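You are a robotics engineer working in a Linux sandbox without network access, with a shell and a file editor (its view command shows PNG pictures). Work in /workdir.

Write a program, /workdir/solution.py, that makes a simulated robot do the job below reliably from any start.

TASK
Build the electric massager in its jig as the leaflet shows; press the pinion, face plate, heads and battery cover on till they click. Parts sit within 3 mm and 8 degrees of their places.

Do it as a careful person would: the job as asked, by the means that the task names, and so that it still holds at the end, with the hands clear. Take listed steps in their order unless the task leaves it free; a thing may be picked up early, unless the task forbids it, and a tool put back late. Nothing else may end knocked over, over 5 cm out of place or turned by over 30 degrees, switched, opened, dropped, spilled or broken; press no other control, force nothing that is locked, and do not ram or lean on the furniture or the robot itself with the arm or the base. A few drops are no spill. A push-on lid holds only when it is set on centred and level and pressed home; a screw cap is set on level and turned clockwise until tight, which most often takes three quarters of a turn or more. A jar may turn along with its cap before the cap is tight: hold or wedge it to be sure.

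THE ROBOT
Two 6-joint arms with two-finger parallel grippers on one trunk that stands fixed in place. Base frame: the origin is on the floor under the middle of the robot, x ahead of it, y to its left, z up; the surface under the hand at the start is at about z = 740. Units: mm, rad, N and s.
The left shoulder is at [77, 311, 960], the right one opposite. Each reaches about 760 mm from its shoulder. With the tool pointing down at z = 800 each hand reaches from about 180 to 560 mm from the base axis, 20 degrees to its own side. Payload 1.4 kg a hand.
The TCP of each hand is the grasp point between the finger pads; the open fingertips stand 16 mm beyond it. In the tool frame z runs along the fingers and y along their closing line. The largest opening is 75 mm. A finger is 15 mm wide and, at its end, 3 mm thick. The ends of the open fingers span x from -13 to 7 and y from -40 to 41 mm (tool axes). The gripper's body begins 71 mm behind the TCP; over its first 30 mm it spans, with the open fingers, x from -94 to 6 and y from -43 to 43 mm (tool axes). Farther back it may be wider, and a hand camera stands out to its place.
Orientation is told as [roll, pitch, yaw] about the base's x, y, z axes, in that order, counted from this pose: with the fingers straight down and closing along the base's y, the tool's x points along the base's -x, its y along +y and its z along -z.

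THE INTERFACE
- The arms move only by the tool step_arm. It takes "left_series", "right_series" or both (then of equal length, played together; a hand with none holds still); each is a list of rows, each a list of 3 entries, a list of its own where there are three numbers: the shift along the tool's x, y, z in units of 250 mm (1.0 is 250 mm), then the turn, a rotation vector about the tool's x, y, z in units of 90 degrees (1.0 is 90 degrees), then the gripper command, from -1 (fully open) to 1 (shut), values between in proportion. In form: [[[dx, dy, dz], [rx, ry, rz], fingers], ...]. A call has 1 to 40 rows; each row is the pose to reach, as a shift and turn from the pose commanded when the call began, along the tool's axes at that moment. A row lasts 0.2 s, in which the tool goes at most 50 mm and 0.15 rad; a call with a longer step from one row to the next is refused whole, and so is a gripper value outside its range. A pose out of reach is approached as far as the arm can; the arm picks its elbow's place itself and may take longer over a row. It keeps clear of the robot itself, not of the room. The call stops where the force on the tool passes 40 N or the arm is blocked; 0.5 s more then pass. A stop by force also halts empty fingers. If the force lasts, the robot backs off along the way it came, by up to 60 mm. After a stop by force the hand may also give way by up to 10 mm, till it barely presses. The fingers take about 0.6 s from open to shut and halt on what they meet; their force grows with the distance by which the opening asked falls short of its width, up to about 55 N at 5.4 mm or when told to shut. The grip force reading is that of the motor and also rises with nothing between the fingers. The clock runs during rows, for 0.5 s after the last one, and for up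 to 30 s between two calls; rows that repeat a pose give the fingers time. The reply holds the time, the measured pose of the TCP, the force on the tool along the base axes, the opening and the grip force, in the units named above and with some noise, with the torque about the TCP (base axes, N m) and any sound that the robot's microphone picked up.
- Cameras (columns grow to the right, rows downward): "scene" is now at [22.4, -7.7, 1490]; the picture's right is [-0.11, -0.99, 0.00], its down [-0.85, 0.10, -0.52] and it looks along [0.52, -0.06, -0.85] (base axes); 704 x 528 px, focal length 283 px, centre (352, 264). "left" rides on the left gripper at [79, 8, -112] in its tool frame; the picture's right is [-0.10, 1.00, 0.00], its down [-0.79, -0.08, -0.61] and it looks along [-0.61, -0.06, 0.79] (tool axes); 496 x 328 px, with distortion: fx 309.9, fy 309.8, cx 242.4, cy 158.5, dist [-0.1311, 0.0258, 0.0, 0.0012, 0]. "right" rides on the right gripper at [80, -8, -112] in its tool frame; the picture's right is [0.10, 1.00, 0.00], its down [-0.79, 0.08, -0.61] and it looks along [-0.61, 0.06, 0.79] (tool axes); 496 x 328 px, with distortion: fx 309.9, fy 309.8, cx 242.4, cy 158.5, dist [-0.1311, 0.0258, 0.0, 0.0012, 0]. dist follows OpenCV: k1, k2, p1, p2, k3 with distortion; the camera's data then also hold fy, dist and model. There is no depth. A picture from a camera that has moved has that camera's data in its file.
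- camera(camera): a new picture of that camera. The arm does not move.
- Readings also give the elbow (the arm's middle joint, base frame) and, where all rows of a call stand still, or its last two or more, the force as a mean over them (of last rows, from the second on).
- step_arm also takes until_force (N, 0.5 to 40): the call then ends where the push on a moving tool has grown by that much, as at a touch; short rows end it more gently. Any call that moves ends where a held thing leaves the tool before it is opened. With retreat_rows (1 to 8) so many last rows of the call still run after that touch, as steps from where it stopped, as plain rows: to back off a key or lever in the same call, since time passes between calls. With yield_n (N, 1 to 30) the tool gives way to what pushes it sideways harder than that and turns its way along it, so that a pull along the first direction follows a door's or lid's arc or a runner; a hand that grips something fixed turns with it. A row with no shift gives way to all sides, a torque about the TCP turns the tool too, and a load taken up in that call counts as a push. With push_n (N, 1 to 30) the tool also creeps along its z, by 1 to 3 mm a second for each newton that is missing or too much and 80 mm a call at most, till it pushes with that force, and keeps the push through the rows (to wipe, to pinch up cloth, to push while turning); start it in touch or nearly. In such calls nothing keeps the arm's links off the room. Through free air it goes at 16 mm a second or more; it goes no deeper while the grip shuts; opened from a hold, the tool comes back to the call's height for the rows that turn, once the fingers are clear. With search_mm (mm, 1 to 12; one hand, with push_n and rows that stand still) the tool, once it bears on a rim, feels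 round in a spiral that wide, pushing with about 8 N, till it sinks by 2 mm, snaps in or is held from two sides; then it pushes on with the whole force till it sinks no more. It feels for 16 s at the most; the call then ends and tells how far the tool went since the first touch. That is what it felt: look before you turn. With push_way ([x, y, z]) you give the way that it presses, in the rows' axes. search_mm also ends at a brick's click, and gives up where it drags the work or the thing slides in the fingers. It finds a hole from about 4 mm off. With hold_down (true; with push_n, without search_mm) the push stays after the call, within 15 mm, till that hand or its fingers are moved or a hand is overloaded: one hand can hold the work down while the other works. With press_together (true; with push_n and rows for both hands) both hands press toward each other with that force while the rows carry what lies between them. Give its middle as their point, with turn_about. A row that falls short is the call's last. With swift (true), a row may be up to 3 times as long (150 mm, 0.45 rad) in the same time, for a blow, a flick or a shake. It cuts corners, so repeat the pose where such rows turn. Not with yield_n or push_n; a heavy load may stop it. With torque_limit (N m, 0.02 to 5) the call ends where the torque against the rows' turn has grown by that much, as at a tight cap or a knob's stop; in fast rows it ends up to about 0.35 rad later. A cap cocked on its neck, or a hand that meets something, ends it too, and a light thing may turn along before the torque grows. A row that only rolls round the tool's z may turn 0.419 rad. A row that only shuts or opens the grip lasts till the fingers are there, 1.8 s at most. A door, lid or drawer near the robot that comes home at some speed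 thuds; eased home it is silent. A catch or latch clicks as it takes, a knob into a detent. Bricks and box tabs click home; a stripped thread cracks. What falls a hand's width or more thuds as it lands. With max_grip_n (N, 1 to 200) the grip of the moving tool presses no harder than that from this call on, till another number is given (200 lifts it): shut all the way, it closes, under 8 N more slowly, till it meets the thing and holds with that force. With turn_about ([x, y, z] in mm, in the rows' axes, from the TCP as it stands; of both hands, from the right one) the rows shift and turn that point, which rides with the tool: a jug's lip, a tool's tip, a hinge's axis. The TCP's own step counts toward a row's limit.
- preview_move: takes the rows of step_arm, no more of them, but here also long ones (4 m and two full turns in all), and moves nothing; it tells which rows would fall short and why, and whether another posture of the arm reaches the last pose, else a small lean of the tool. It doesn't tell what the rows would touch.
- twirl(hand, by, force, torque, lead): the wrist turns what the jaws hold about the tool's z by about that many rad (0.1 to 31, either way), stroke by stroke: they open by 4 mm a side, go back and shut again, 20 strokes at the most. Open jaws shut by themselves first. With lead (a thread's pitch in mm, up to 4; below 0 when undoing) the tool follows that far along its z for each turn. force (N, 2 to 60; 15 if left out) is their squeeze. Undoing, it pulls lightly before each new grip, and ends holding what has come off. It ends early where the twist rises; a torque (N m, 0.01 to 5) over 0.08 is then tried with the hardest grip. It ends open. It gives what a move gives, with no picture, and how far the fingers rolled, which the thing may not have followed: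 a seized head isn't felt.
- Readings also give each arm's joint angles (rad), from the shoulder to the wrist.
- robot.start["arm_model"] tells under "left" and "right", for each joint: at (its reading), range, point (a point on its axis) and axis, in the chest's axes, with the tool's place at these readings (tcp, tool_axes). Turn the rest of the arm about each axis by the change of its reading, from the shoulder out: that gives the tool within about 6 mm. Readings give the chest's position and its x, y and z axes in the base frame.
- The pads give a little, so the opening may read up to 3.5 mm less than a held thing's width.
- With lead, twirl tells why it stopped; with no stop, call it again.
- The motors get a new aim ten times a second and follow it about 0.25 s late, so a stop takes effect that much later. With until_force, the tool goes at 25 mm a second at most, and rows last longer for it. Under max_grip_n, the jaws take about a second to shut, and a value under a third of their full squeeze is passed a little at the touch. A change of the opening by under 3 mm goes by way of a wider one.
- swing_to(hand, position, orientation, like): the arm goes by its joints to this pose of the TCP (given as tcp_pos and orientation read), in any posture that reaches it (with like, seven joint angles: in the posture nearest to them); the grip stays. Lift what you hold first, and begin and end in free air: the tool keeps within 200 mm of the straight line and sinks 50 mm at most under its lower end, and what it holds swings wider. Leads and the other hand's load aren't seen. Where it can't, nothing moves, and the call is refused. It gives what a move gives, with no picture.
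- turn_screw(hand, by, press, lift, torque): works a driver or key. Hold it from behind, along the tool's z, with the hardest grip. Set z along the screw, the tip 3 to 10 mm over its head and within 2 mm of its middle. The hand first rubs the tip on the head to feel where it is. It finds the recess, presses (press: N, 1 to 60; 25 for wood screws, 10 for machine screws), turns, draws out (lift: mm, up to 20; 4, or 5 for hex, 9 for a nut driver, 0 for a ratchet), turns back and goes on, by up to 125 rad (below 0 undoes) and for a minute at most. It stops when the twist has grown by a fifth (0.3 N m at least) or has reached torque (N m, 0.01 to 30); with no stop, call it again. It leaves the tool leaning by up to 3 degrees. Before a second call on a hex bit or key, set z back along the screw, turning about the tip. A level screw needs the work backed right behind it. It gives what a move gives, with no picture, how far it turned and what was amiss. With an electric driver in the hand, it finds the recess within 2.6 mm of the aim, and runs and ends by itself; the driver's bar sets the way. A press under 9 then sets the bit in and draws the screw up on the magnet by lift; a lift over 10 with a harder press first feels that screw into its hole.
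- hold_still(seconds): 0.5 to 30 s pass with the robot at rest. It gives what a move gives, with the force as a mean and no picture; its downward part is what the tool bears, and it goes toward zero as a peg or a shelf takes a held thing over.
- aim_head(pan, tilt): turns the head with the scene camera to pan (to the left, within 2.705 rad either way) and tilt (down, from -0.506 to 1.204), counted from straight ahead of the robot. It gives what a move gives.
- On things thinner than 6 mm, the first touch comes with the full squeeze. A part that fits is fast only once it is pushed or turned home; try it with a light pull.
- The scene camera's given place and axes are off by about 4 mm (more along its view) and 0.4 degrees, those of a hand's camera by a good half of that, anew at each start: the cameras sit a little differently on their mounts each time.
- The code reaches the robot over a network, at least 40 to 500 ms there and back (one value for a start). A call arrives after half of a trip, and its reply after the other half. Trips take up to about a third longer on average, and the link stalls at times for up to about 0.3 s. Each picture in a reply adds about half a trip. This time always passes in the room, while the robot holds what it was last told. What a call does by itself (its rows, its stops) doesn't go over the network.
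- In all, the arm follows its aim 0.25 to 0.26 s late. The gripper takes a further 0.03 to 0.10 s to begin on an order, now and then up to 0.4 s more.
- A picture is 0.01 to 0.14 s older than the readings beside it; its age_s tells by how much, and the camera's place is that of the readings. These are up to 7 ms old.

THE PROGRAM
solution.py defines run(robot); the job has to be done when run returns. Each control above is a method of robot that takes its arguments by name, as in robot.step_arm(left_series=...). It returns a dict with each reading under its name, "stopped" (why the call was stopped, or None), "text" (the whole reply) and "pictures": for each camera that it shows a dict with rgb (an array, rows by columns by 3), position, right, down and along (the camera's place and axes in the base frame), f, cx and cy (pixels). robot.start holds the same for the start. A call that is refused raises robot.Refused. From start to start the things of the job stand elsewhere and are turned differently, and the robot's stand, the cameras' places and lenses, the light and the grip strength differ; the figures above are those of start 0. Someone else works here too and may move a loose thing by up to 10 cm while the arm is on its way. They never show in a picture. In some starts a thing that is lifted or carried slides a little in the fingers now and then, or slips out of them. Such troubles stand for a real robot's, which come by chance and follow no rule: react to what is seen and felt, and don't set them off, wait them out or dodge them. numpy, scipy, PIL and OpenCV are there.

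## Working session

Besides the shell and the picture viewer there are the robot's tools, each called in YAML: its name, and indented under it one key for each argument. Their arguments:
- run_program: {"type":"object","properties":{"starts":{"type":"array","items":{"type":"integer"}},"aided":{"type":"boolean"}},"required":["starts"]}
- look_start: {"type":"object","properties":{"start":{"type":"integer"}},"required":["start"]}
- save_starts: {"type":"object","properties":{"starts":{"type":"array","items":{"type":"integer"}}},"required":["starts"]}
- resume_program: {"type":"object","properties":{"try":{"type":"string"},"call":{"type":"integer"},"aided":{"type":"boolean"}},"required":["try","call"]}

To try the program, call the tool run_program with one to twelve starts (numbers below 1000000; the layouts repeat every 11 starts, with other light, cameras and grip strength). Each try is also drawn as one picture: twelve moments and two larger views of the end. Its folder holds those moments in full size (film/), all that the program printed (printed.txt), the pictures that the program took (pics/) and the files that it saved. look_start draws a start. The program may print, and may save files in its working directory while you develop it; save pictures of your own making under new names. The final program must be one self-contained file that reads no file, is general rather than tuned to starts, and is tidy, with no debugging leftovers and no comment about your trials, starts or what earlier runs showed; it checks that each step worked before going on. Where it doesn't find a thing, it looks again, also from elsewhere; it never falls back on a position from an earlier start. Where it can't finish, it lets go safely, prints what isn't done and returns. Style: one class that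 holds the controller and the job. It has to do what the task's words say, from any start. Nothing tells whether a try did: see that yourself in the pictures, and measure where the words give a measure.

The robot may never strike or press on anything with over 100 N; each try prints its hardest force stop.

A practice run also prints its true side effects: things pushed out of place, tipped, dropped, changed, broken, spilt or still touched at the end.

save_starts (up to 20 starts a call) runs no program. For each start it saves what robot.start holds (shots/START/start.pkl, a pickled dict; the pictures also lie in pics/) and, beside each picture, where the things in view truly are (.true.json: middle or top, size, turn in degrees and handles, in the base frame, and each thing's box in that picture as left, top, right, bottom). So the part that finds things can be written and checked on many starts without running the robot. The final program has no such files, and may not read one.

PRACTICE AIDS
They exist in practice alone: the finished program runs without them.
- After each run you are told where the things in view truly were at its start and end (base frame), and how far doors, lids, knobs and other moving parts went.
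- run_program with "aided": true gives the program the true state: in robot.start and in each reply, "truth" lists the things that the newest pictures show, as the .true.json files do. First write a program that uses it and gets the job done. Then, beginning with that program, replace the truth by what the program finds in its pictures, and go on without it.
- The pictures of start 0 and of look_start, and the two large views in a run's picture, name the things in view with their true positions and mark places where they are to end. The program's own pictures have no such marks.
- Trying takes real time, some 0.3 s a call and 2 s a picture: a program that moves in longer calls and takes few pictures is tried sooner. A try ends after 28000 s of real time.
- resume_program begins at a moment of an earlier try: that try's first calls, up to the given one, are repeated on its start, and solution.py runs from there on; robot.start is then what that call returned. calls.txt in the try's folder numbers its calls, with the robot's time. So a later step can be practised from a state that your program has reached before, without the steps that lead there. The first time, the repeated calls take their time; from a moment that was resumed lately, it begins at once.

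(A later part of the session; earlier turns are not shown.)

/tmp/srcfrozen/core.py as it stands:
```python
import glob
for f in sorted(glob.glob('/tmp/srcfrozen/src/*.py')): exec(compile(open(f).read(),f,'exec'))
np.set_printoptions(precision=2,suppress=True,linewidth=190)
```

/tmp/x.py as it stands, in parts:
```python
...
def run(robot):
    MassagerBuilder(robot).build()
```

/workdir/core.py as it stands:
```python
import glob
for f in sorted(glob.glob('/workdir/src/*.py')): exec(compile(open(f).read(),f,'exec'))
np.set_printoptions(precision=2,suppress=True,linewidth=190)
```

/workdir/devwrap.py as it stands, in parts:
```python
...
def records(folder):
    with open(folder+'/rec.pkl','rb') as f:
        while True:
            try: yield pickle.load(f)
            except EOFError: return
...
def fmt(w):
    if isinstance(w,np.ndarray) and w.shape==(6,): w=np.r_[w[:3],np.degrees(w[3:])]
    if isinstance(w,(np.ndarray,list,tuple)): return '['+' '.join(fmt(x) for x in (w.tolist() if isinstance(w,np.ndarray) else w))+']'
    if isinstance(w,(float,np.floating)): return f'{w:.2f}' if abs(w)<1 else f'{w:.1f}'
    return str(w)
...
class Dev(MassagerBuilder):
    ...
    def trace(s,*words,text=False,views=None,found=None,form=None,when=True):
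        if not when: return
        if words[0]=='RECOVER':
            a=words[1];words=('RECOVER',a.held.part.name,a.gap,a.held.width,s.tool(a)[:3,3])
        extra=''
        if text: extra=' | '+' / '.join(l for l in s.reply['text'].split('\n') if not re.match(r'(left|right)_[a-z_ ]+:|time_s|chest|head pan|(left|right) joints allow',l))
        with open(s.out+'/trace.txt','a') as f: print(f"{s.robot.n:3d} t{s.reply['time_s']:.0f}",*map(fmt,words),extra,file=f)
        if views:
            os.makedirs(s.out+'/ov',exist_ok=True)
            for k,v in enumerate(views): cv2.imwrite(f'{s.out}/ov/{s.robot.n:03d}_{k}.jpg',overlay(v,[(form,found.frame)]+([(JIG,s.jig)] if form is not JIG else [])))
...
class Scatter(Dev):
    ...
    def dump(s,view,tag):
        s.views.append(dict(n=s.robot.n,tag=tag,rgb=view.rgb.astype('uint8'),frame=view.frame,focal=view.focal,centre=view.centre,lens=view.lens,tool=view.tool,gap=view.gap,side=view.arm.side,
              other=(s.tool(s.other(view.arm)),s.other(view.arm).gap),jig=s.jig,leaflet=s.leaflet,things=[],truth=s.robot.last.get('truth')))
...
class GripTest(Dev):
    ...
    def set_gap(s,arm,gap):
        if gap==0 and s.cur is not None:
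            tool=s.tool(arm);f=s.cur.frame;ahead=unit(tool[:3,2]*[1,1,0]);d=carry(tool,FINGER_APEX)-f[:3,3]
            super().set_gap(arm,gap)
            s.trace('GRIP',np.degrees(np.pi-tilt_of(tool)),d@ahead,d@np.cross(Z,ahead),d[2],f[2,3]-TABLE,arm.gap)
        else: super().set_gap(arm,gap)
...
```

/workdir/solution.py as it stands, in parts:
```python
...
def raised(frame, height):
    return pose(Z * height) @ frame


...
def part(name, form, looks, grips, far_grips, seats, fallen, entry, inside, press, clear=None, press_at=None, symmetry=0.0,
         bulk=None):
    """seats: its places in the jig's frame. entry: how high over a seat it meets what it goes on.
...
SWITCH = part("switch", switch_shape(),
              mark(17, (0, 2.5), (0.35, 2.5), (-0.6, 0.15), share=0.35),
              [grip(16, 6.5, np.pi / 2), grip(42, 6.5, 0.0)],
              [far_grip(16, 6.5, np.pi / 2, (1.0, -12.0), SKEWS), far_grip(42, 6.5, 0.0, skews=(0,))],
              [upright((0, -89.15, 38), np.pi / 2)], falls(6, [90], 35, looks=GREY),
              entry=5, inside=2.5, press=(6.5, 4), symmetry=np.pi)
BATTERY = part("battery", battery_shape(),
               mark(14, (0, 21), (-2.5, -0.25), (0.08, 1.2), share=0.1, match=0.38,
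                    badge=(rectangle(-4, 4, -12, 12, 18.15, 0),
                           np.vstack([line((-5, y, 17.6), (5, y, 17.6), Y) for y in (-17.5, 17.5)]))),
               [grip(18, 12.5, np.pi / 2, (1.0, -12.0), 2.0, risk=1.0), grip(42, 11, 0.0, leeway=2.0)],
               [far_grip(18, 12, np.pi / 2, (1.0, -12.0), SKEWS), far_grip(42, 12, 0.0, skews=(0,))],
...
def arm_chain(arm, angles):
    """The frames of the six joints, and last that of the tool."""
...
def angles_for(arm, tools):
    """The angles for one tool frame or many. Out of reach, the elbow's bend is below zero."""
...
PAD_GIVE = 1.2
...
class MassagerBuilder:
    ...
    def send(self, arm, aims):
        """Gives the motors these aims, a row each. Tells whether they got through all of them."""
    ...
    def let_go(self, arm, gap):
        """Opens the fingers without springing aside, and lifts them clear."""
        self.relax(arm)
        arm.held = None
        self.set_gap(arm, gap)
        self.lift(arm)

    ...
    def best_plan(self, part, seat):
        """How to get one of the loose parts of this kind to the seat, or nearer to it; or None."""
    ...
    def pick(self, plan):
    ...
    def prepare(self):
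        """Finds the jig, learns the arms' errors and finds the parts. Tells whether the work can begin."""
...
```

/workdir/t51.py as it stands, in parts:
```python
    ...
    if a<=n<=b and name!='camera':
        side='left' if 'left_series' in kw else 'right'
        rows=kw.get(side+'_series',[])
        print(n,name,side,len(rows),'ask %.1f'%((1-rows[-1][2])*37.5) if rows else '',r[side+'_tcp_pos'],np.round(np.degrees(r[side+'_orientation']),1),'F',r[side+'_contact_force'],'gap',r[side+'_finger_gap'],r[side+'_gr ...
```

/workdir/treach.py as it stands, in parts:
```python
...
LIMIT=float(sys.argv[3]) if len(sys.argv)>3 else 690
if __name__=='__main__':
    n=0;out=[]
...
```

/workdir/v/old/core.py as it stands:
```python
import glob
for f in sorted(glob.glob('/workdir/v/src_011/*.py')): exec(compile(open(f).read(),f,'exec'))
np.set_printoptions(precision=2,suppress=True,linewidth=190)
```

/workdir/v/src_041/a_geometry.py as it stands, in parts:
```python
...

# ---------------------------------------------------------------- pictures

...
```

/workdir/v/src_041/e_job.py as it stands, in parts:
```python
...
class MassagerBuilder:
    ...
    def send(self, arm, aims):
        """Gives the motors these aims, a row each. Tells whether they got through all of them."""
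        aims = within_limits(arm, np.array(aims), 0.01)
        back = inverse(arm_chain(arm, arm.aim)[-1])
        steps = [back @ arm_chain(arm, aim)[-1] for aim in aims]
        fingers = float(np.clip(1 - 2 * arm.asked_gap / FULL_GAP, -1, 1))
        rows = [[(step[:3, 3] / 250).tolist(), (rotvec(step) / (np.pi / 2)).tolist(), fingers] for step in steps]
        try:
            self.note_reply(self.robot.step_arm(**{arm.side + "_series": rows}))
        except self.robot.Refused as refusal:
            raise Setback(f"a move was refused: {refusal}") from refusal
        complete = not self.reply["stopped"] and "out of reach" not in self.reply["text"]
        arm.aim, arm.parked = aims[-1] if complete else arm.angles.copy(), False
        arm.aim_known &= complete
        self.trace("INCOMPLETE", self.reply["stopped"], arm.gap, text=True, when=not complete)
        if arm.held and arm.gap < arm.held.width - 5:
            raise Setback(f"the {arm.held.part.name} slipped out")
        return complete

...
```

View /workdir/v/m.png

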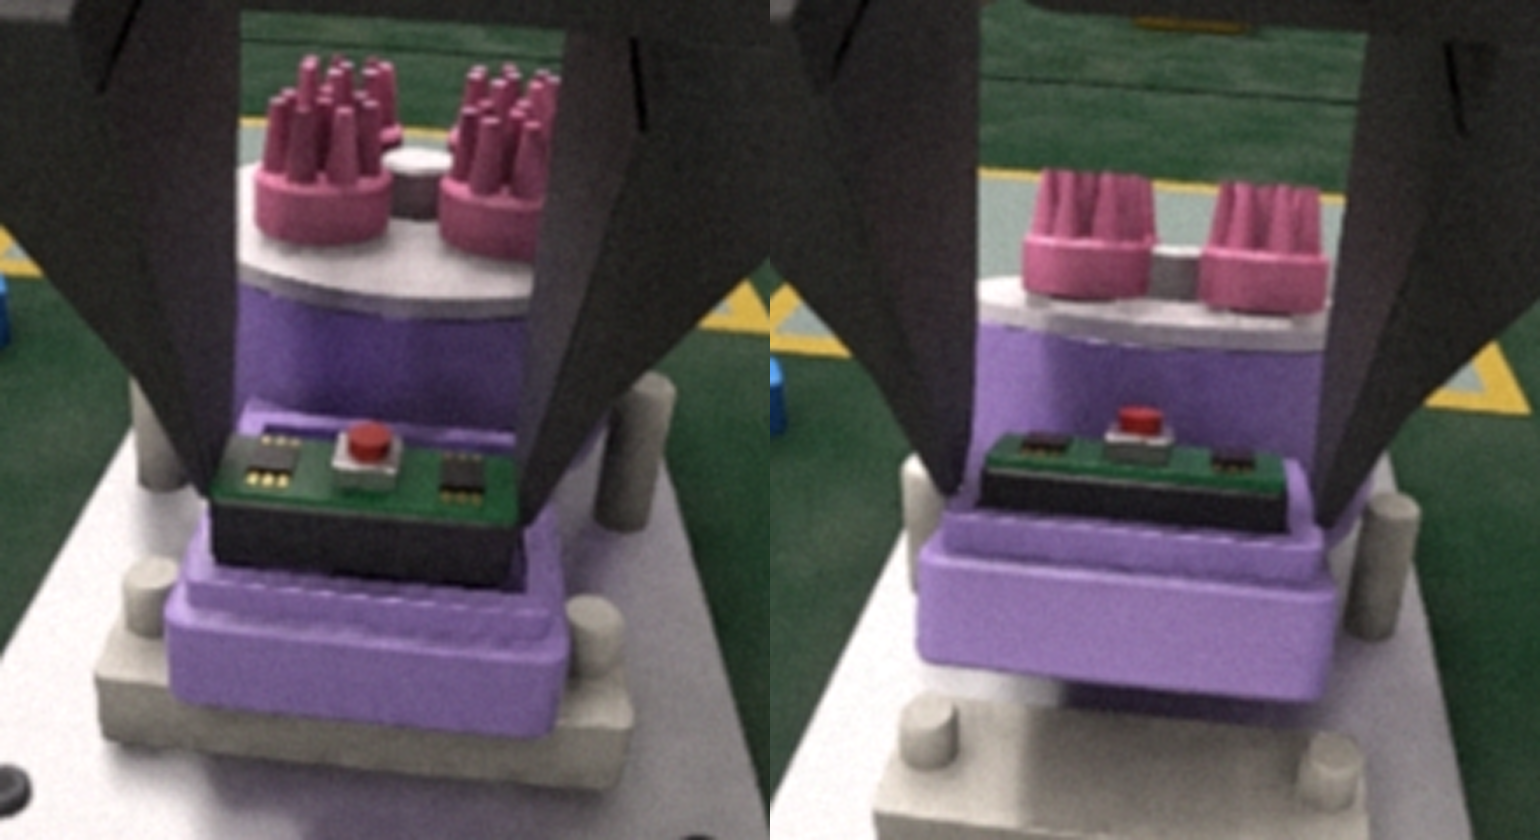

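```bash
cd /workdir && cat > t52.py <<'E'
from devwrap import *
import glob
from multiprocessing import Pool
def one(run):
    out=[]
    try: rel={int(l.split()[0]):float(l.split()[-1]) for l in open(run+'/trace.txt') if ' release ' in l}
    except Exception: return out
    R=[(name,kw,{k:v for k,v in r.items() if k!='pictures'}) for name,kw,r in records(run)]
    for n,play in rel.items():
        if n+3>=len(R) or R[n+2][0]!='step_arm': continue
        a,b,c=R[n+1],R[n+2],R[n+3]
        side='left' if 'left_series' in b[1] else 'right'
        ask=(1-b[1][side+'_series'][-1][2])*37.5
        d=np.array(b[2][side+'_tcp_pos'])-a[2][side+'_tcp_pos']
        out.append((run[5:].replace('start',''),n,play,a[2][side+'_finger_gap'],ask,b[2][side+'_finger_gap'],b[2][side+'_grasp_force'],c[2][side+'_finger_gap'],b[2]['time_s']-a[2]['time_s'],a[2]['time_s']-R[n][2]['time_s'],len(a[1][side+'_series']),np.linalg.norm(d[:2]),d[2],'pop' in str(b[2].get('heard'))+str(c[2].get('heard'))))
    return out
if __name__=='__main__':
    runs=[r for r in sorted(glob.glob('runs/03[4-9]_*')+glob.glob('runs/04*')) if os.path.exists(r+'/rec.pkl')]
    with Pool(8) as p: A=sum(p.map(one,runs),[])
    pickle.dump(A,open('/tmp/rel.pkl','wb'))
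    for play in sorted({a[2] for a in A}):
        B=[a for a in A if a[2]==play]
        M=np.array([[a[5]-a[4],a[6],a[8]-a[9]+0.2*(a[10]-2),a[11],a[12]] for a in B])
        print(play,len(B),'after-asked',fmt(np.percentile(M[:,0],[0,10,50,90,100])),'force',fmt(np.percentile(M[:,1],[0,50,100])),'extra t',fmt(np.percentile(M[:,2],[10,50,90])),'xy',fmt(np.percentile(M[:,3],[50,90,100])),'z',fmt(np.percentile(M[:,4],[0,10,50,90])),'pops',sum(a[-1] for a in B))
    for a in A:
        if a[2]<3.4 and (a[3]<25 and a[3]>13 or a[5]-a[4]>1.5): print(*map(fmt,a))
E
nproc; time python3 t52.py
```

```text
2
2.3 166 after-asked [-2.4 -0.50 0.30 0.50 0.60] force [0.00 0.10 3.9] extra t [-0.10 -0.00 0.25] xy [0.47 1.3 2.7] z [-1.7 -0.30 0.00 0.40] pops 3
2.6 36 after-asked [-1.4 0.10 0.20 0.30 4.6] force [0.00 0.10 35.3] extra t [-0.10 0.00 0.30] xy [0.47 2.1 3.1] z [-1.8 -0.30 0.05 0.40] pops 1
3.3 12 after-asked [-0.50 -0.50 0.00 0.50 0.50] force [0.00 0.10 0.20] extra t [-0.00 0.10 0.30] xy [0.36 0.81 1.3] z [-0.40 -0.19 0.00 0.30] pops 0
4.5 7 after-asked [0.20 0.20 0.30 0.40 0.40] force [0.00 0.00 0.10] extra t [-0.14 0.20 0.20] xy [0.28 0.80 0.94] z [-1.7 -1.1 -0.30 0.38] pops 0
6.0 12 after-asked [-0.40 -0.39 -0.25 -0.20 -0.10] force [0.00 0.00 0.10] extra t [-0.00 0.10 0.29] xy [0.28 0.92 1.1] z [-0.30 -0.19 0.10 0.40] pops 0
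8.0 661 after-asked [-0.50 -0.40 -0.20 0.00 0.20] force [0.00 0.10 0.50] extra t [0.00 0.20 0.30] xy [0.41 1.3 4.3] z [-5.7 -0.50 0.00 0.40] pops 0
034_100 58 2.3 22.4 25.9 26.2 0.00 26.2 1.1 1.1 2 0.28 0.40 False
034_100 225 2.3 24.8 28.3 27.9 0.00 27.9 1.1 1.3 3 1.4 -0.10 False
034_100 258 2.3 14.6 18.1 17.7 0.10 17.7 1.1 1.1 2 0.14 0.10 False
034_101 61 2.3 22.3 25.8 25.3 0.10 25.3 1.2 1.3 2 0.22 0.30 False
034_101 240 2.3 24.8 28.3 27.8 0.10 27.8 1.2 1.2 2 0.60 -0.70 False
034_101 313 2.3 14.7 18.2 18.8 0.10 18.8 1.1 1.2 2 0.64 -0.20 False
034_101 344 2.3 16.6 20.1 19.6 0.00 19.6 1.2 1.2 2 1.0 0.20 True
034_102 116 2.3 22.4 25.9 25.4 0.00 25.4 1.1 0.90 1 0.28 -0.30 False
034_103 99 2.3 22.4 25.6 25.4 0.10 25.4 1.0 0.90 1 0.20 0.00 False
034_103 321 2.3 14.9 18.4 18.8 0.00 18.8 1.1 0.90 1 0.10 0.00 False
034_104 55 2.3 22.4 25.9 25.5 0.00 25.5 1.3 1.2 1 0.54 0.30 False
034_104 201 3.3 24.7 29.2 28.9 0.10 28.9 1.7 1.6 3 0.10 -0.10 False
034_104 266 2.3 14.8 18.3 18.6 0.00 18.6 1.7 1.3 2 0.36 0.50 False
034_105 71 2.3 22.4 25.9 25.5 0.10 25.5 1.5 0.90 1 0.81 0.20 False
034_106 68 2.3 22.2 25.8 26.2 0.00 26.2 0.90 0.80 1 0.14 0.30 False
034_106 212 2.3 24.4 27.9 27.4 0.00 27.4 0.90 1.0 2 0.45 0.10 False
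034_106 277 2.3 14.7 18.2 18.8 0.10 18.8 1.0 1.0 2 0.30 -0.10 False
034_2000 64 2.3 22.3 25.8 25.2 0.10 25.2 1.0 0.80 1 0.10 0.10 False
034_2000 102 2.3 22.3 25.8 25.2 0.20 25.2 1.0 0.80 1 0.14 0.10 False
034_2000 421 2.3 14.7 18.2 18.7 0.00 18.7 1.0 0.90 1 0.28 -0.20 False
034_2001 59 2.3 22.4 25.9 26.2 0.00 26.2 1.3 1.0 1 0.86 0.10 False
034_2001 90 2.3 22.4 25.9 25.5 0.00 25.5 1.1 0.90 1 0.10 0.10 False
034_2001 298 2.3 14.8 18.3 18.6 0.00 18.6 1.1 1.0 1 0.20 -0.10 False
034_2002 58 2.3 22.3 25.8 25.2 0.10 25.2 1.2 0.90 1 0.73 0.40 False
034_2002 93 2.3 22.3 25.8 25.2 0.00 25.2 1.1 0.80 1 0.50 0.50 False
034_2002 339 2.3 14.8 18.3 18.7 0.00 18.7 1.0 1.1 2 0.14 0.00 False
034_2003 58 2.3 22.4 25.9 26.4 0.10 26.4 1.3 1.1 1 1.4 0.90 False
034_2003 90 2.3 22.4 25.9 26.4 0.20 26.4 1.3 1.2 2 0.82 0.40 False
034_99 57 2.3 22.2 25.7 25.0 2.8 25.4 1.5 0.90 1 0.45 -0.10 False
034_99 202 2.3 24.6 28.1 28.5 0.00 28.5 1.0 1.5 3 0.85 0.20 False
034_99 268 2.3 14.8 18.3 18.7 0.00 18.7 1.3 1.0 2 0.32 0.20 False
035_102 63 2.3 22.4 25.7 25.4 0.10 25.4 1.0 1.0 1 0.32 0.10 False
035_102 203 2.3 24.8 28.3 27.8 0.20 27.8 1.1 1.3 3 0.60 0.80 False
035_102 297 2.3 14.7 18.2 18.7 0.00 18.7 1.3 0.90 1 0.94 0.50 False
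035_107 65 2.3 22.4 25.9 26.2 0.00 26.2 1.1 0.90 1 0.22 -0.10 False
035_107 208 2.3 24.7 28.2 27.7 0.10 27.7 1.1 1.1 2 0.67 0.40 False
035_107 267 2.3 14.8 18.3 18.6 0.10 18.6 1.1 1.1 2 0.54 0.20 False
035_108 65 2.3 22.3 25.8 26.4 0.10 26.4 1.0 0.90 1 0.30 -0.20 False
035_108 259 2.3 14.6 18.1 17.7 0.00 17.7 1.0 0.80 1 0.67 0.20 False
035_109 57 2.3 22.4 25.9 26.2 0.10 26.2 1.2 0.90 1 0.30 0.30 False
035_109 203 2.3 24.7 28.2 27.7 0.00 27.7 1.3 1.0 2 0.10 0.00 False
035_109 260 2.3 14.8 18.3 18.6 0.10 18.6 1.1 0.90 1 0.22 0.00 False
035_109 293 2.3 14.8 18.3 18.6 0.00 18.6 1.0 1.1 2 0.28 0.40 False
035_110 65 2.3 22.4 25.9 26.2 0.00 26.2 1.1 0.90 1 0.50 -0.30 False
035_110 301 2.3 14.7 18.2 18.6 0.10 18.6 1.1 0.90 1 0.10 -0.30 False
035_111 56 2.3 22.4 25.9 23.5 0.50 25.5 1.0 0.80 1 0.92 -0.10 False
035_111 203 2.3 24.4 27.9 27.4 0.20 27.4 1.0 1.0 2 0.14 0.00 False
035_111 237 2.3 24.7 28.2 27.7 0.10 27.7 0.90 1.3 3 0.22 -0.20 False
035_111 257 2.3 14.7 18.2 18.7 0.00 18.7 1.0 1.0 2 0.14 0.20 False
035_112 60 2.3 22.4 25.9 26.4 0.00 26.4 1.5 0.90 1 0.94 0.00 False
035_112 247 2.3 24.6 28.1 27.6 0.10 27.6 1.0 1.3 3 0.86 -0.20 False
035_112 321 2.3 14.6 18.1 17.6 0.00 17.6 1.8 1.1 2 0.78 -0.30 False
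035_112 353 2.3 16.6 20.1 19.6 0.00 19.6 1.2 1.1 2 0.51 0.00 True
035_113 92 2.3 22.6 26.1 26.3 0.00 26.3 1.1 1.1 2 0.20 0.00 False
035_113 253 2.3 24.8 28.3 28.9 0.10 28.9 1.1 1.4 3 0.76 -0.40 False
035_113 336 2.3 14.8 18.3 18.9 0.00 18.9 1.1 1.2 2 0.57 0.30 False
035_3001 72 2.3 14.6 18.1 17.7 0.30 17.7 1.2 1.2 2 0.45 -1.1 False
035_3001 147 2.3 14.6 18.1 17.7 0.10 17.7 1.2 1.2 2 0.22 0.10 False
035_3001 219 2.3 14.6 18.1 17.7 0.00 17.7 1.2 1.3 2 0.54 0.90 False
035_3001 287 2.3 14.6 18.1 17.7 0.10 17.7 1.1 1.1 1 0.76 -0.20 False
035_3001 352 2.3 14.6 18.1 17.7 0.00 17.7 1.4 1.2 2 0.22 0.30 False
035_3002 60 2.3 14.8 18.3 18.8 0.00 18.8 0.90 0.80 1 0.14 -0.10 False
035_3002 145 2.3 14.8 18.3 18.8 0.10 18.8 1.0 0.80 1 0.00 -0.10 False
035_3002 218 2.3 14.8 18.3 18.8 0.00 18.8 1.0 0.80 1 0.14 0.20 False
035_3002 319 2.3 14.8 18.3 18.8 0.00 18.8 0.90 0.80 1 0.20 0.20 False
035_3003 83 2.3 14.8 18.3 18.7 0.10 18.7 1.5 0.90 1 0.54 0.00 False
035_3003 168 2.3 14.8 18.3 18.7 0.10 18.7 1.1 1.2 2 0.22 0.30 False
035_3003 322 2.3 14.8 18.3 18.7 0.10 18.7 1.0 1.1 2 0.22 -0.20 False
035_3003 405 2.3 14.8 18.3 18.7 0.10 18.7 1.6 1.2 2 0.10 -0.10 False
035_3003 439 2.3 14.8 18.3 18.7 0.10 18.7 1.1 1.1 2 0.14 -0.10 False
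035_3003 563 2.3 14.8 18.3 18.7 0.30 18.7 1.1 1.1 2 0.10 -0.10 False
035_3007 77 2.3 14.7 18.2 18.6 0.00 18.6 1.2 1.1 1 1.1 0.00 False
035_3007 144 2.3 14.7 18.2 18.6 0.00 18.6 1.2 1.2 1 0.00 -0.10 False
035_3007 239 2.3 14.7 18.2 18.6 0.10 18.6 1.3 1.1 1 1.0 0.00 False
035_3007 302 2.3 14.7 18.2 18.6 0.10 18.6 1.2 1.1 1 0.10 0.10 False
035_3007 329 2.3 14.7 18.2 18.6 0.00 18.6 1.5 1.0 1 0.20 0.10 False
035_3007 396 2.3 14.7 18.2 18.6 0.00 18.6 1.5 1.2 1 0.14 -0.10 False
036_114 81 2.3 22.2 25.7 25.2 0.00 25.2 1.0 0.80 1 0.73 0.00 False
036_114 313 2.3 14.8 18.3 18.9 0.00 18.9 1.2 0.80 1 0.32 0.40 False
036_115 62 2.3 22.2 25.7 25.3 0.20 25.3 1.0 0.90 1 0.28 0.00 False
036_115 215 2.3 24.8 28.3 27.8 0.10 27.8 1.0 1.1 2 0.64 -0.30 False
036_115 270 2.3 14.7 18.2 18.7 0.00 18.7 1.5 0.90 1 0.54 0.20 False
036_116 82 2.3 22.4 25.9 25.4 0.00 25.4 1.0 0.90 1 1.2 -1.7 False
036_116 283 2.3 24.8 28.3 27.8 0.10 27.8 1.0 1.2 3 0.64 0.20 False
036_117 64 2.3 22.6 26.1 26.4 0.00 26.4 1.2 1.0 1 0.50 0.50 False
036_117 213 3.3 24.7 29.2 28.8 0.10 28.8 1.3 1.2 2 0.36 -0.40 False
036_117 265 2.3 14.6 18.1 17.8 0.00 17.8 1.1 1.1 1 0.63 -0.10 False
036_118 55 2.3 22.5 26.0 26.5 0.00 26.5 1.1 1.0 1 0.61 0.00 False
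036_118 224 3.3 24.8 29.3 29.8 0.20 29.8 1.3 1.3 3 1.3 1.6 False
036_118 297 2.3 14.7 18.2 17.6 0.10 17.6 1.1 1.0 1 1.5 0.80 False
036_119 67 2.3 22.3 25.8 26.4 0.10 26.4 1.0 1.0 1 0.20 -0.20 False
036_119 182 2.3 24.9 28.4 29.0 0.10 29.0 1.5 1.1 2 0.00 0.00 False
036_119 199 2.3 24.9 28.4 28.7 0.00 28.7 1.1 1.0 2 0.85 -1.0 False
036_119 258 2.3 14.8 18.3 18.6 0.00 18.6 1.0 0.90 1 0.54 -0.10 False
036_120 59 2.3 22.4 25.9 26.2 0.00 26.2 1.2 1.0 1 0.22 -0.10 False
036_120 203 2.3 24.8 28.3 28.7 0.10 28.7 1.2 1.2 2 2.0 0.80 False
036_120 263 2.3 14.7 18.2 18.5 0.10 18.5 1.2 1.0 1 0.20 0.30 False
036_121 60 2.3 22.4 25.9 24.0 0.20 25.8 1.0 0.80 1 0.20 0.40 False
036_121 278 2.3 14.6 18.1 17.7 0.10 17.7 1.9 0.80 1 1.0 -0.40 False
036_122 65 2.3 22.3 25.8 25.2 0.00 25.2 1.0 0.90 1 1.2 2.5 False
036_122 246 2.3 24.5 28.0 27.4 0.00 27.4 1.2 1.5 3 1.6 -0.30 False
036_122 260 2.3 14.8 18.3 18.7 0.10 18.7 1.0 1.0 2 0.28 0.10 False
036_123 90 2.3 22.3 25.8 25.4 0.00 25.4 1.2 0.90 1 1.2 0.30 False
036_123 273 2.3 24.7 28.2 27.8 0.00 27.8 1.1 1.4 3 0.67 -0.40 False
036_123 351 2.3 14.6 18.1 17.8 0.00 17.8 1.0 1.2 2 0.14 0.20 False
036_123 386 3.3 16.8 21.3 21.6 0.10 21.6 1.0 1.1 2 0.71 0.30 False
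036_134 59 2.3 22.4 25.9 26.2 0.00 26.2 1.0 0.80 1 1.1 0.00 False
036_134 292 2.3 24.5 28.0 27.6 0.10 27.6 1.6 1.4 4 0.41 0.40 False
036_134 323 2.3 14.7 18.2 18.5 0.10 18.5 1.0 1.0 2 0.64 0.30 False
036_134 355 3.3 16.8 21.3 21.7 0.00 21.7 1.0 1.0 2 0.36 -0.20 False
036_145 60 2.3 22.3 25.8 25.2 0.10 25.2 1.0 1.1 2 0.80 -0.80 False
036_145 253 2.3 24.7 28.2 27.6 0.00 27.6 1.0 1.2 3 0.41 0.40 False
036_145 323 2.3 14.6 18.1 17.8 0.10 17.8 1.0 1.0 2 0.22 -0.30 False
036_145 354 2.3 16.8 20.3 20.6 0.00 20.6 0.90 1.1 2 0.45 -0.20 False
037_4000 145 2.3 22.4 25.9 26.2 0.90 26.2 1.1 0.80 1 0.00 -0.20 False
037_4001 139 2.3 22.2 25.7 25.4 0.10 25.4 1.2 0.80 1 0.22 -0.90 False
037_4002 147 2.3 22.3 25.8 25.3 0.00 25.3 1.1 0.90 1 0.50 0.40 False
037_4002 388 2.3 14.7 18.2 18.8 0.00 18.8 1.1 1.0 1 0.28 0.40 False
037_4003 100 2.3 22.4 25.9 25.5 0.00 25.5 1.0 0.80 1 0.50 0.00 False
037_4004 174 2.3 22.4 25.9 23.5 3.9 26.1 1.2 1.0 1 0.86 0.10 False
037_4005 182 2.3 22.4 25.9 26.4 0.10 26.4 1.2 1.3 2 0.61 0.20 False
037_4006 150 2.3 22.3 25.8 25.3 0.00 25.3 1.4 1.4 2 0.67 0.50 False
037_4006 462 2.3 14.6 18.1 17.8 0.00 17.8 1.3 1.4 2 0.36 0.20 False
037_4006 500 2.3 16.7 20.2 19.7 0.10 19.7 1.4 1.5 2 0.81 0.30 False
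037_4007 205 2.3 22.4 25.9 26.2 0.10 26.2 1.3 1.0 1 0.67 0.80 False
037_4007 426 2.3 24.8 28.3 27.9 0.10 27.9 1.2 1.5 3 1.8 3.7 False
037_4007 517 2.3 14.6 18.1 17.7 0.10 17.7 1.2 1.5 2 1.2 -0.10 False
040_136 76 2.3 22.3 25.8 25.3 0.00 25.3 1.0 0.80 1 0.36 0.30 False
040_136 234 2.3 24.6 28.1 28.6 0.10 28.6 1.0 0.80 1 0.10 -0.10 False
040_136 286 2.3 14.7 18.2 18.8 0.00 18.8 1.2 0.80 1 0.10 0.10 False
040_137 76 2.3 22.3 25.8 25.3 0.10 25.3 1.1 1.2 2 0.10 -0.10 False
040_137 220 3.3 24.5 29.0 28.6 0.00 28.6 1.2 1.2 2 0.32 0.00 False
040_137 289 2.3 14.6 18.1 17.8 0.10 17.8 1.3 1.2 2 0.32 -0.30 False
040_138 78 2.3 22.4 25.9 26.1 0.10 26.1 1.6 0.90 1 0.32 0.20 False
040_139 64 2.3 22.5 26.0 26.5 0.00 26.5 1.1 0.90 1 0.64 0.20 False
040_139 211 3.3 24.6 29.1 28.6 0.00 28.6 1.1 1.1 2 0.22 0.00 False
040_139 263 2.3 14.7 18.2 18.7 0.10 18.7 1.0 1.1 2 0.22 0.10 False
040_140 75 2.3 22.3 25.8 25.5 0.10 25.5 1.0 0.90 1 1.0 -0.30 False
040_140 242 3.3 24.6 29.1 29.6 0.00 29.6 1.2 1.1 2 0.41 0.00 False
040_141 63 2.3 22.4 25.9 26.4 0.10 26.4 1.0 1.1 1 0.36 -0.20 False
040_141 269 2.3 14.9 18.4 18.8 0.20 18.8 1.0 0.90 1 1.4 0.40 False
040_142 58 2.3 22.4 25.9 26.4 0.10 26.4 1.4 1.1 1 0.30 0.00 False
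040_142 202 2.3 24.8 28.3 27.8 0.10 27.8 1.3 1.4 2 0.32 0.00 False
040_142 253 2.3 14.7 18.2 18.7 0.00 18.7 1.2 1.2 1 0.41 0.30 False
040_143 69 2.3 22.4 25.9 25.5 0.00 25.5 1.1 1.0 1 0.42 0.00 False
040_143 229 2.3 24.5 28.0 27.5 0.00 27.5 1.1 1.4 3 0.80 -0.20 False
040_143 300 2.3 14.6 18.1 17.7 0.10 17.7 1.2 1.2 1 0.10 0.00 False
040_144 69 2.3 22.4 25.9 26.3 0.10 26.3 1.0 1.1 1 0.22 -0.20 False
040_144 268 2.3 14.7 18.2 18.7 0.20 18.7 1.3 1.1 2 1.0 0.30 False
040_146 63 2.3 22.3 25.8 25.5 0.00 25.5 1.1 0.80 1 1.3 1.9 False
040_146 315 2.3 14.8 18.3 18.6 0.00 18.6 1.0 0.90 1 0.28 0.10 False
040_147 128 2.3 22.3 26.0 26.2 0.20 26.2 1.2 1.1 1 1.8 0.30 False
040_147 329 2.3 14.7 18.2 18.7 0.00 18.7 1.7 1.1 1 0.70 -0.10 False
040_167 61 2.3 22.3 25.8 25.4 0.00 25.4 1.1 0.90 1 0.28 0.30 False
040_167 249 2.3 24.7 28.2 28.6 0.10 28.6 1.0 1.3 3 0.36 0.40 False
040_167 323 2.3 14.8 18.3 18.7 0.10 18.7 1.1 1.1 2 0.30 0.30 False
040_167 355 2.3 16.7 20.2 19.6 0.00 19.6 1.5 1.2 2 1.3 0.30 True
041_148 58 2.6 22.4 26.2 26.3 0.10 26.3 1.2 0.80 1 0.14 -0.10 False
041_148 201 2.6 24.7 28.5 28.6 0.20 28.6 0.90 1.0 2 0.32 0.40 False
041_148 274 2.6 14.8 18.6 18.7 0.10 18.7 1.0 0.80 1 0.94 0.00 False
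041_149 62 2.6 22.4 26.2 26.5 0.10 26.5 1.7 1.1 2 0.22 0.40 False
041_150 72 2.6 22.3 26.1 26.4 0.00 26.4 1.3 1.0 1 1.4 -0.20 False
041_150 220 3.3 24.5 29.0 29.3 0.20 29.3 1.5 1.2 2 0.82 0.30 False
041_150 307 2.6 40.8 44.6 49.2 35.3 49.2 1.1 1.0 1 0.22 -1.5 False
041_151 61 2.6 22.4 26.2 24.8 0.10 25.8 1.2 1.0 1 0.22 -0.10 False
041_151 301 2.6 14.6 18.4 18.7 0.10 18.7 1.2 1.2 2 1.3 -0.30 False
041_152 64 2.6 22.4 26.2 26.4 0.00 26.4 1.0 0.80 1 0.20 -0.20 False
041_152 244 2.6 14.7 18.5 18.7 0.10 18.7 1.0 0.90 1 0.22 0.30 False
041_153 60 2.6 22.5 26.3 26.5 0.00 26.5 1.4 1.0 1 0.61 -0.20 False
041_153 254 2.6 14.7 18.5 18.7 0.00 18.7 1.2 1.0 1 0.36 0.30 False
041_154 73 2.6 22.3 26.1 26.3 0.10 26.3 1.1 0.90 1 0.30 -0.20 False
041_154 297 2.6 14.8 18.6 18.7 0.10 18.7 1.2 1.0 2 0.94 0.10 False
041_157 64 2.6 22.4 26.2 26.4 0.00 26.4 1.4 0.80 1 1.2 0.40 False
041_157 302 2.6 14.6 18.4 18.7 0.00 18.7 1.0 1.0 1 0.32 0.40 False
041_178 52 2.6 22.4 26.2 26.5 0.10 26.5 1.6 0.80 1 1.9 -0.10 False
041_178 243 2.6 24.5 28.3 28.6 0.00 28.6 1.1 1.0 2 0.10 0.20 False
041_178 321 2.6 14.7 18.5 18.8 0.00 18.8 1.0 1.1 2 0.14 0.10 False
041_178 353 2.6 16.7 20.5 20.7 0.00 20.7 1.2 1.0 2 0.10 0.20 True
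041_189 55 2.6 22.4 26.2 26.4 0.10 26.4 1.3 1.3 2 0.32 0.30 False
041_189 232 2.6 24.7 28.5 28.7 0.00 28.7 1.3 1.2 2 0.54 0.00 False
041_189 279 2.6 24.6 28.4 28.6 0.00 28.6 1.1 1.4 3 0.95 -0.20 False
041_189 310 2.6 14.7 18.5 18.7 0.00 18.7 1.1 1.0 1 1.6 -1.8 False
041_189 343 2.6 16.7 20.5 20.7 0.10 20.7 1.1 1.2 2 0.45 -0.10 False
041_200 51 2.6 22.2 26.0 26.2 0.00 26.2 1.0 0.80 1 1.3 1.6 False
041_200 252 2.6 24.8 28.6 28.8 0.10 28.8 0.90 1.0 2 0.63 0.10 False
041_200 321 2.6 14.7 18.5 18.7 0.10 18.7 1.0 1.0 2 0.00 0.10 False
041_200 352 3.3 16.6 21.1 20.6 0.10 20.6 1.2 1.0 2 0.22 0.10 False
041_211 112 2.6 22.3 26.1 26.4 0.00 26.4 0.90 0.80 1 0.50 0.30 False
041_211 307 3.3 24.4 28.9 28.4 0.10 28.4 1.4 1.0 2 0.14 0.10 False
041_211 379 2.6 14.8 18.6 18.6 0.00 18.6 1.2 1.0 2 0.42 -0.30 False
041_211 416 3.3 16.8 21.3 21.8 0.00 21.8 1.1 1.1 2 0.54 0.00 False
real	0m3.145s
user	0m1.919s
sys	0m2.134s
```

```bash
cd /workdir && cat stub.sh
```

```text
#!/bin/bash
# dev stub; starts 1000..1999 drop parts on purpose, 2000..2999 leave parts askew
cat > /workdir/solution.py <<'EOT'
import sys,os
sys.path.insert(0,'/workdir')
import devwrap
def run(robot):
    n=int(os.getcwd().split('start')[-1])
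    if 1000<=n<2000:
        devwrap.Dropper.kinds=[('motor','gear','head','battery'),('pinion','gear','switch','battery cover'),('motor','pinion','head','battery cover'),('face plate','switch','battery','head')][n%4]
        devwrap.go(robot,devwrap.Dropper)
    elif 2000<=n<3000: devwrap.go(robot,devwrap.Askew)
    elif 3000<=n<4000: devwrap.go(robot,devwrap.Pocket)
    elif 4000<=n<5000: devwrap.go(robot,devwrap.Far)
    else: devwrap.go(robot)
EOT
```

```bash
cd /workdir && cat >> devwrap.py <<'E'
class GapTest(Dev):
    def build(s):
        s.prepare();part=[BATTERY,SWITCH][int(os.getcwd().split('start')[-1])%2]
        s.tried=[];plan=s.best_plan(part,s.jig@part.seats[0]);s.pick(plan);arm=plan.arm;arm.held=None
        base=arm.aim.copy();up=angles_for(arm,raised(arm_chain(arm,base)[-1],0.6))
        for play in (1.5,2.3,2.6,3.0,3.3,3.6,4.0,4.5,6,8):
            res=[]
            for k in range(9):
                g=arm.gap;arm.asked_gap=g+PAD_GIVE+play;t=s.reply['time_s']
                s.send(arm,[up]);a=arm.gap;t1=s.reply['time_s']
                s.send(arm,[base]);b=arm.gap
                res.append('%.1f/%.1f'%(a-arm.asked_gap,b-arm.asked_gap))
                s.set_gap(arm,0.0)
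            print(play,'from',g,' '.join(res))
        s.let_go(arm,40 if g<25 else 60)
E
sed -i 's/    else: devwrap.go(robot)/    elif 5000<=n<6000: devwrap.go(robot,devwrap.GapTest)\n    else: devwrap.go(robot)/' stub.sh && ./stub.sh && cat solution.py | tail -3; ls -la core.py
```

```text
    elif 4000<=n<5000: devwrap.go(robot,devwrap.Far)
    elif 5000<=n<6000: devwrap.go(robot,devwrap.GapTest)
    else: devwrap.go(robot)
-rw-r--r-- 1 agent agent 161 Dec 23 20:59 core.py
```

run_program:
  starts: [5000,5001]

```text
start 5000: the program ran to its end; ended at 576 s after 338 calls; force stops 0; side effects: none; picture: runs/042_start5000/film.png
truly, at the start (base frame, mm): small motor middle [570.0, 105.0, 760.0], turned -58.0 degrees; nylon gear middle [673.0, 39.0, 753.0], turned 91.0 degrees; nylon gear middle [593.0, 249.0, 753.0], turned 11.0 degrees; nylon gear middle [505.0, 370.0, 753.0], turned -166.0 degrees; nylon gear middle [431.0, 111.0, 753.0], turned -163.0 degrees; battery pack middle [635.0, -26.0, 749.0], turned -60.0 degrees; switch module middle [460.0, 180.0, 749.0], turned -151.0 degrees; brass pinion middle [672.0, 178.0, 746.0], turned 81.0 degrees; face plate middle [362.0, -289.0, 749.0], turned 102.0 degrees; massage head middle [461.0, 13.0, 752.0], turned 169.0 degrees; massage head middle [442.0, -87.0, 752.0], turned 102.0 degrees; massage head middle [647.0, -110.0, 752.0], turned 104.0 degrees; massage head middle [549.0, -227.0, 752.0], turned -70.0 degrees; battery cover middle [380.0, -398.0, 751.0], turned -156.0 degrees; massager housing middle [540.0, -64.0, 775.0], turned -90.0 degrees
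truly, at the end (base frame, mm): small motor middle [570.0, 105.0, 760.0], turned -58.0 degrees; nylon gear middle [673.0, 39.0, 753.0], turned 91.0 degrees; nylon gear middle [593.0, 249.0, 753.0], turned 11.0 degrees; nylon gear middle [505.0, 370.0, 753.0], turned -166.0 degrees; nylon gear middle [431.0, 111.0, 753.0], turned -163.0 degrees; battery pack middle [495.0, -278.0, 749.0], turned -62.0 degrees; switch module middle [460.0, 180.0, 749.0], turned -151.0 degrees; brass pinion middle [672.0, 178.0, 746.0], turned 81.0 degrees; face plate middle [362.0, -289.0, 749.0], turned 102.0 degrees; massage head middle [461.0, 13.0, 752.0], turned 169.0 degrees; massage head middle [442.0, -87.0, 752.0], turned 102.0 degrees; massage head middle [647.0, -110.0, 752.0], turned 104.0 degrees; massage head middle [549.0, -227.0, 752.0], turned -70.0 degrees; battery cover middle [380.0, -398.0, 751.0], turned -156.0 degrees; massager housing middle [540.0, -64.0, 775.0], turned -90.0 degrees; leaflet middle [839.0, -89.0, 873.0], turned -80.0 degrees
1.5 from 40.9 0.3/0.3 0.3/0.3 0.3/0.3 0.3/0.3 0.3/0.3 0.3/0.3 0.3/0.3 0.3/0.3 0.3/0.3
2.3 from 40.9 0.4/0.4 0.4/0.4 0.4/0.4 0.4/0.4 0.4/0.4 0.4/0.4 0.4/0.4 0.4/0.4 0.4/0.4
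2.6 from 41.0 0.1/0.1 0.1/0.1 0.2/0.2 0.2/0.2 0.2/0.2 0.2/0.2 0.2/0.2 0.2/0.2 0.2/0.2
3.0 from 41.0 -0.2/-0.2 -0.2/-0.2 -0.2/-0.2 -0.2/-0.2 -0.2/-0.2 -0.2/-0.2 -0.2/-0.2 -0.2/-0.2 -0.2/-0.2
3.3 from 41.0 0.5/0.5 0.5/0.5 0.5/0.5 0.5/0.5 0.5/0.5 0.5/0.5 0.5/0.5 0.5/0.5 0.5/0.5
3.6 from 41.0 0.2/0.2 0.2/0.2 0.2/0.2 0.2/0.2 0.2/0.2 0.2/0.2 0.3/0.3 0.2/0.2 0.2/0.2
4.0 from 41.0 -0.2/-0.2 -0.2/-0.2 -0.2/-0.2 -0.2/-0.2 -0.2/-0.2 -0.2/-0.2 -0.2/-0.2 -0.2/-0.2 -0.2/-0.2
4.5 from 41.0 0.2/0.2 0.2/0.2 0.2/0.2 0.2/0.2 0.2/0.2 0.2/0.2 0.2/0.2 0.2/0.2 0.2/0.2
6 from 41.0 -0.1/-0.1 -0.1/-0.1 -0.1/-0.1 -0.1/-0.1 -0.1/-0.1 -0.1/-0.1 -0.1/-0.1 -0.1/-0.1 -0.1/-0.1
8 from 41.0 -0.2/-0.2 -0.2/-0.2 -0.2/-0.2 -0.2/-0.2 -0.2/-0.2 -0.2/-0.2 -0.2/-0.2 -0.2/-0.2 -0.2/-0.2
calls 338 real 714 cpu 25

start 5001: the program ran to its end; ended at 453 s after 324 calls; force stops 0; side effects: none; picture: runs/042_start5001/film.png
truly, at the start (base frame, mm): small motor middle [381.0, 58.0, 760.0], turned -34.0 degrees; nylon gear middle [598.0, 112.0, 753.0], turned 113.0 degrees; nylon gear middle [474.0, 88.0, 753.0], turned -77.0 degrees; nylon gear middle [476.0, 305.0, 753.0], turned 115.0 degrees; nylon gear middle [410.0, 116.0, 753.0], turned -48.0 degrees; battery pack middle [406.0, -38.0, 749.0], turned 118.0 degrees; switch module middle [503.0, 1.0, 749.0], turned -116.0 degrees; brass pinion middle [595.0, -2.0, 746.0], turned -50.0 degrees; face plate middle [422.0, -191.0, 749.0], turned 88.0 degrees; massage head middle [563.0, -239.0, 752.0], turned -51.0 degrees; massage head middle [527.0, -532.0, 752.0], turned -117.0 degrees; massage head middle [589.0, -339.0, 752.0], turned 64.0 degrees; massage head middle [523.0, -375.0, 752.0], turned -10.0 degrees; battery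 cover middle [371.0, -494.0, 751.0], turned -96.0 degrees
truly, at the end (base frame, mm): small motor middle [381.0, 58.0, 760.0], turned -34.0 degrees; nylon gear middle [598.0, 112.0, 753.0], turned 113.0 degrees; nylon gear middle [474.0, 88.0, 753.0], turned -77.0 degrees; nylon gear middle [476.0, 305.0, 753.0], turned 115.0 degrees; nylon gear middle [410.0, 116.0, 753.0], turned -48.0 degrees; battery pack middle [406.0, -38.0, 749.0], turned 118.0 degrees; switch module middle [505.0, -1.0, 749.0], turned -116.0 degrees; brass pinion middle [595.0, -2.0, 746.0], turned -50.0 degrees; face plate middle [422.0, -191.0, 749.0], turned 88.0 degrees; massage head middle [527.0, -532.0, 752.0], turned -117.0 degrees; massage head middle [589.0, -339.0, 752.0], turned 64.0 degrees; massage head middle [523.0, -375.0, 752.0], turned -10.0 degrees; battery cover middle [371.0, -494.0, 751.0], turned -96.0 degrees; massager housing middle [540.0, -114.0, 775.0], turned -90.0 degrees; leaflet middle [822.0, -1.0, 873.0], turned -81.0 degrees
1.5 from 14.8 0.4/0.4 0.4/0.4 0.4/0.4 0.4/0.4 0.4/0.4 0.4/0.4 0.4/0.4 0.4/0.4 0.4/0.4
2.3 from 14.8 0.3/0.3 0.3/0.3 0.3/0.3 0.3/0.3 0.3/0.3 0.3/0.3 0.3/0.3 0.3/0.3 0.3/0.3
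2.6 from 14.8 0.0/0.0 0.0/0.0 0.0/0.0 0.0/0.0 0.0/0.0 0.0/0.0 0.0/0.0 0.0/0.0 0.0/0.0
3.0 from 14.8 -0.4/-0.4 -0.4/-0.4 -0.4/-0.4 -0.4/-0.4 -0.4/-0.4 -0.4/-0.4 -0.4/-0.4 -0.4/-0.4 -0.4/-0.4
3.3 from 14.8 0.5/0.5 0.5/0.5 0.5/0.5 0.5/0.5 0.5/0.5 0.5/0.5 0.5/0.5 0.5/0.5 0.5/0.5
3.6 from 14.8 0.2/0.2 0.2/0.2 0.2/0.2 0.2/0.2 0.2/0.2 0.2/0.2 0.2/0.2 0.2/0.2 0.2/0.2
4.0 from 14.8 -0.2/-0.2 -0.2/-0.2 -0.2/-0.2 -0.2/-0.2 -0.2/-0.2 -0.2/-0.2 -0.2/-0.2 -0.2/-0.2 -0.2/-0.2
4.5 from 14.8 0.4/0.4 0.4/0.4 0.0/0.0 0.4/0.4 0.4/0.4 0.4/0.4 0.0/0.0 0.0/0.0 0.4/0.4
6 from 14.8 -0.3/-0.3 -0.3/-0.3 -0.3/-0.3 -0.3/-0.3 -0.3/-0.3 -0.3/-0.3 -0.3/-0.3 -0.3/-0.3 -0.3/-0.3
8 from 14.8 -0.1/-0.1 -0.1/-0.1 -0.1/-0.1 -0.1/-0.1 -0.1/-0.1 -0.1/-0.1 -0.1/-0.1 -0.4/-0.4 -0.4/-0.4
calls 324 real 604 cpu 24
```

```bash
cd /workdir && sed -n 520,554p src/e_job.py; sed -n '/^def shown_share/,/^def /p' src/a_geometry.py | head -12; grep -h "slipped out" -A1 runs/0[234]*/trace.txt | grep RECOVER | cut -c1-90
```

```text
    def calibrate(self, arm):
        """Looks at the jig from several postures to learn the arm's errors and its camera's mount.
        Tells whether it has seen enough."""
        for farthest in range(400, 651, 50):
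            options = self.viewpoints(arm, farthest)
            if len(options) >= 25:
                break
        if len(options) < 3:
            return False
        angles = angles_to_read(arm, options)
        choice = np.argmin(np.abs(angles[:, 4:]).sum(1) + np.abs(options[:, 2, 3] - TABLE - 185) / 50)
        views, tried = [], []
        while len(views) < 6 and len(tried) < 12:
            tried.append(choice)
            with contextlib.suppress(Setback):
                self.go(arm, options[choice], (FULL_GAP, 25.0, 50.0)[len(views) % 3])
            view = self.look(arm)
            found = self.sight_jig(view, *((50, 8.0) if len(views) < 2 else (25, 3.0)))
            if found:
                views.append(view)
                self.sightings.append(Record(arm=arm, angles=view.angles, information=found.information,
                                             in_camera=inverse(view.frame) @ found.frame))
                self.solve_errors()
            spread = np.linalg.norm((angles[:, None] - angles[tried]) * [2, 1.5, 1, 1, 1.5, 1], axis=-1)
            choice = np.argmax(spread.min(1))
        if len(views) < 3:
            return False
        arm.mount = inverse(fit_fingers(views, arm.mount)) @ arm.mount
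        self.solve_errors()
        for view in views:
            self.place_view(view, true_tool(arm, view.angles))
            self.take_stock(view, self.jig[:3, 3], 220)
        self.trace("calibrated", len(tried), arm.errors[:9] * 57.3, arm.errors[9:12], difference(arm.mount, arm.given_mount), self.jig[:3, 3], np.degrees(yaw_of(self.jig)))
        return True

def shown_share(view, shape, frame):
    """How much of the side that a shape turns to the camera the view shows."""
    edges, seen = visible_edges(view, shape, frame)
    return seen.sum() / (~hidden(edges[:, :3], carry(inverse(frame), view.frame[:3, 3]), shape.solids, -0.35)).sum()


def edges_in_picture(view, edges, frame):
 53 t164 RECOVER motor 0.00 22.3 [603.6 18.9 916.3] 
 58 t156 RECOVER motor 0.00 22.6 [435.6 21.6 896.9] 
107 t248 RECOVER pinion 0.00 9.7 [537.0 14.7 841.5] 
200 t389 RECOVER pinion 0.00 13.3 [607.5 410.6 793.0] 
 98 t273 RECOVER pinion 0.00 13.2 [539.9 346.7 761.5] 
 81 t211 RECOVER pinion 0.00 10.1 [628.4 223.0 880.5] 
355 t895 RECOVER battery cover 0.00 52.8 [510.6 -205.6 887.7] 
 79 t200 RECOVER motor 0.00 22.3 [510.4 283.6 795.8] 
 51 t150 RECOVER motor 0.00 22.2 [447.7 132.9 903.8] 
180 t413 RECOVER switch 0.00 41.6 [411.4 -46.9 811.7] 
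302 t715 RECOVER battery cover 0.00 54.8 [516.7 -148.2 898.5] 
 69 t204 RECOVER motor 0.00 22.3 [529.0 218.8 880.3] 
114 t262 RECOVER pinion 0.00 9.9 [480.9 416.6 810.4] 
 56 t160 RECOVER motor 0.00 22.4 [380.8 131.5 897.2] 
```

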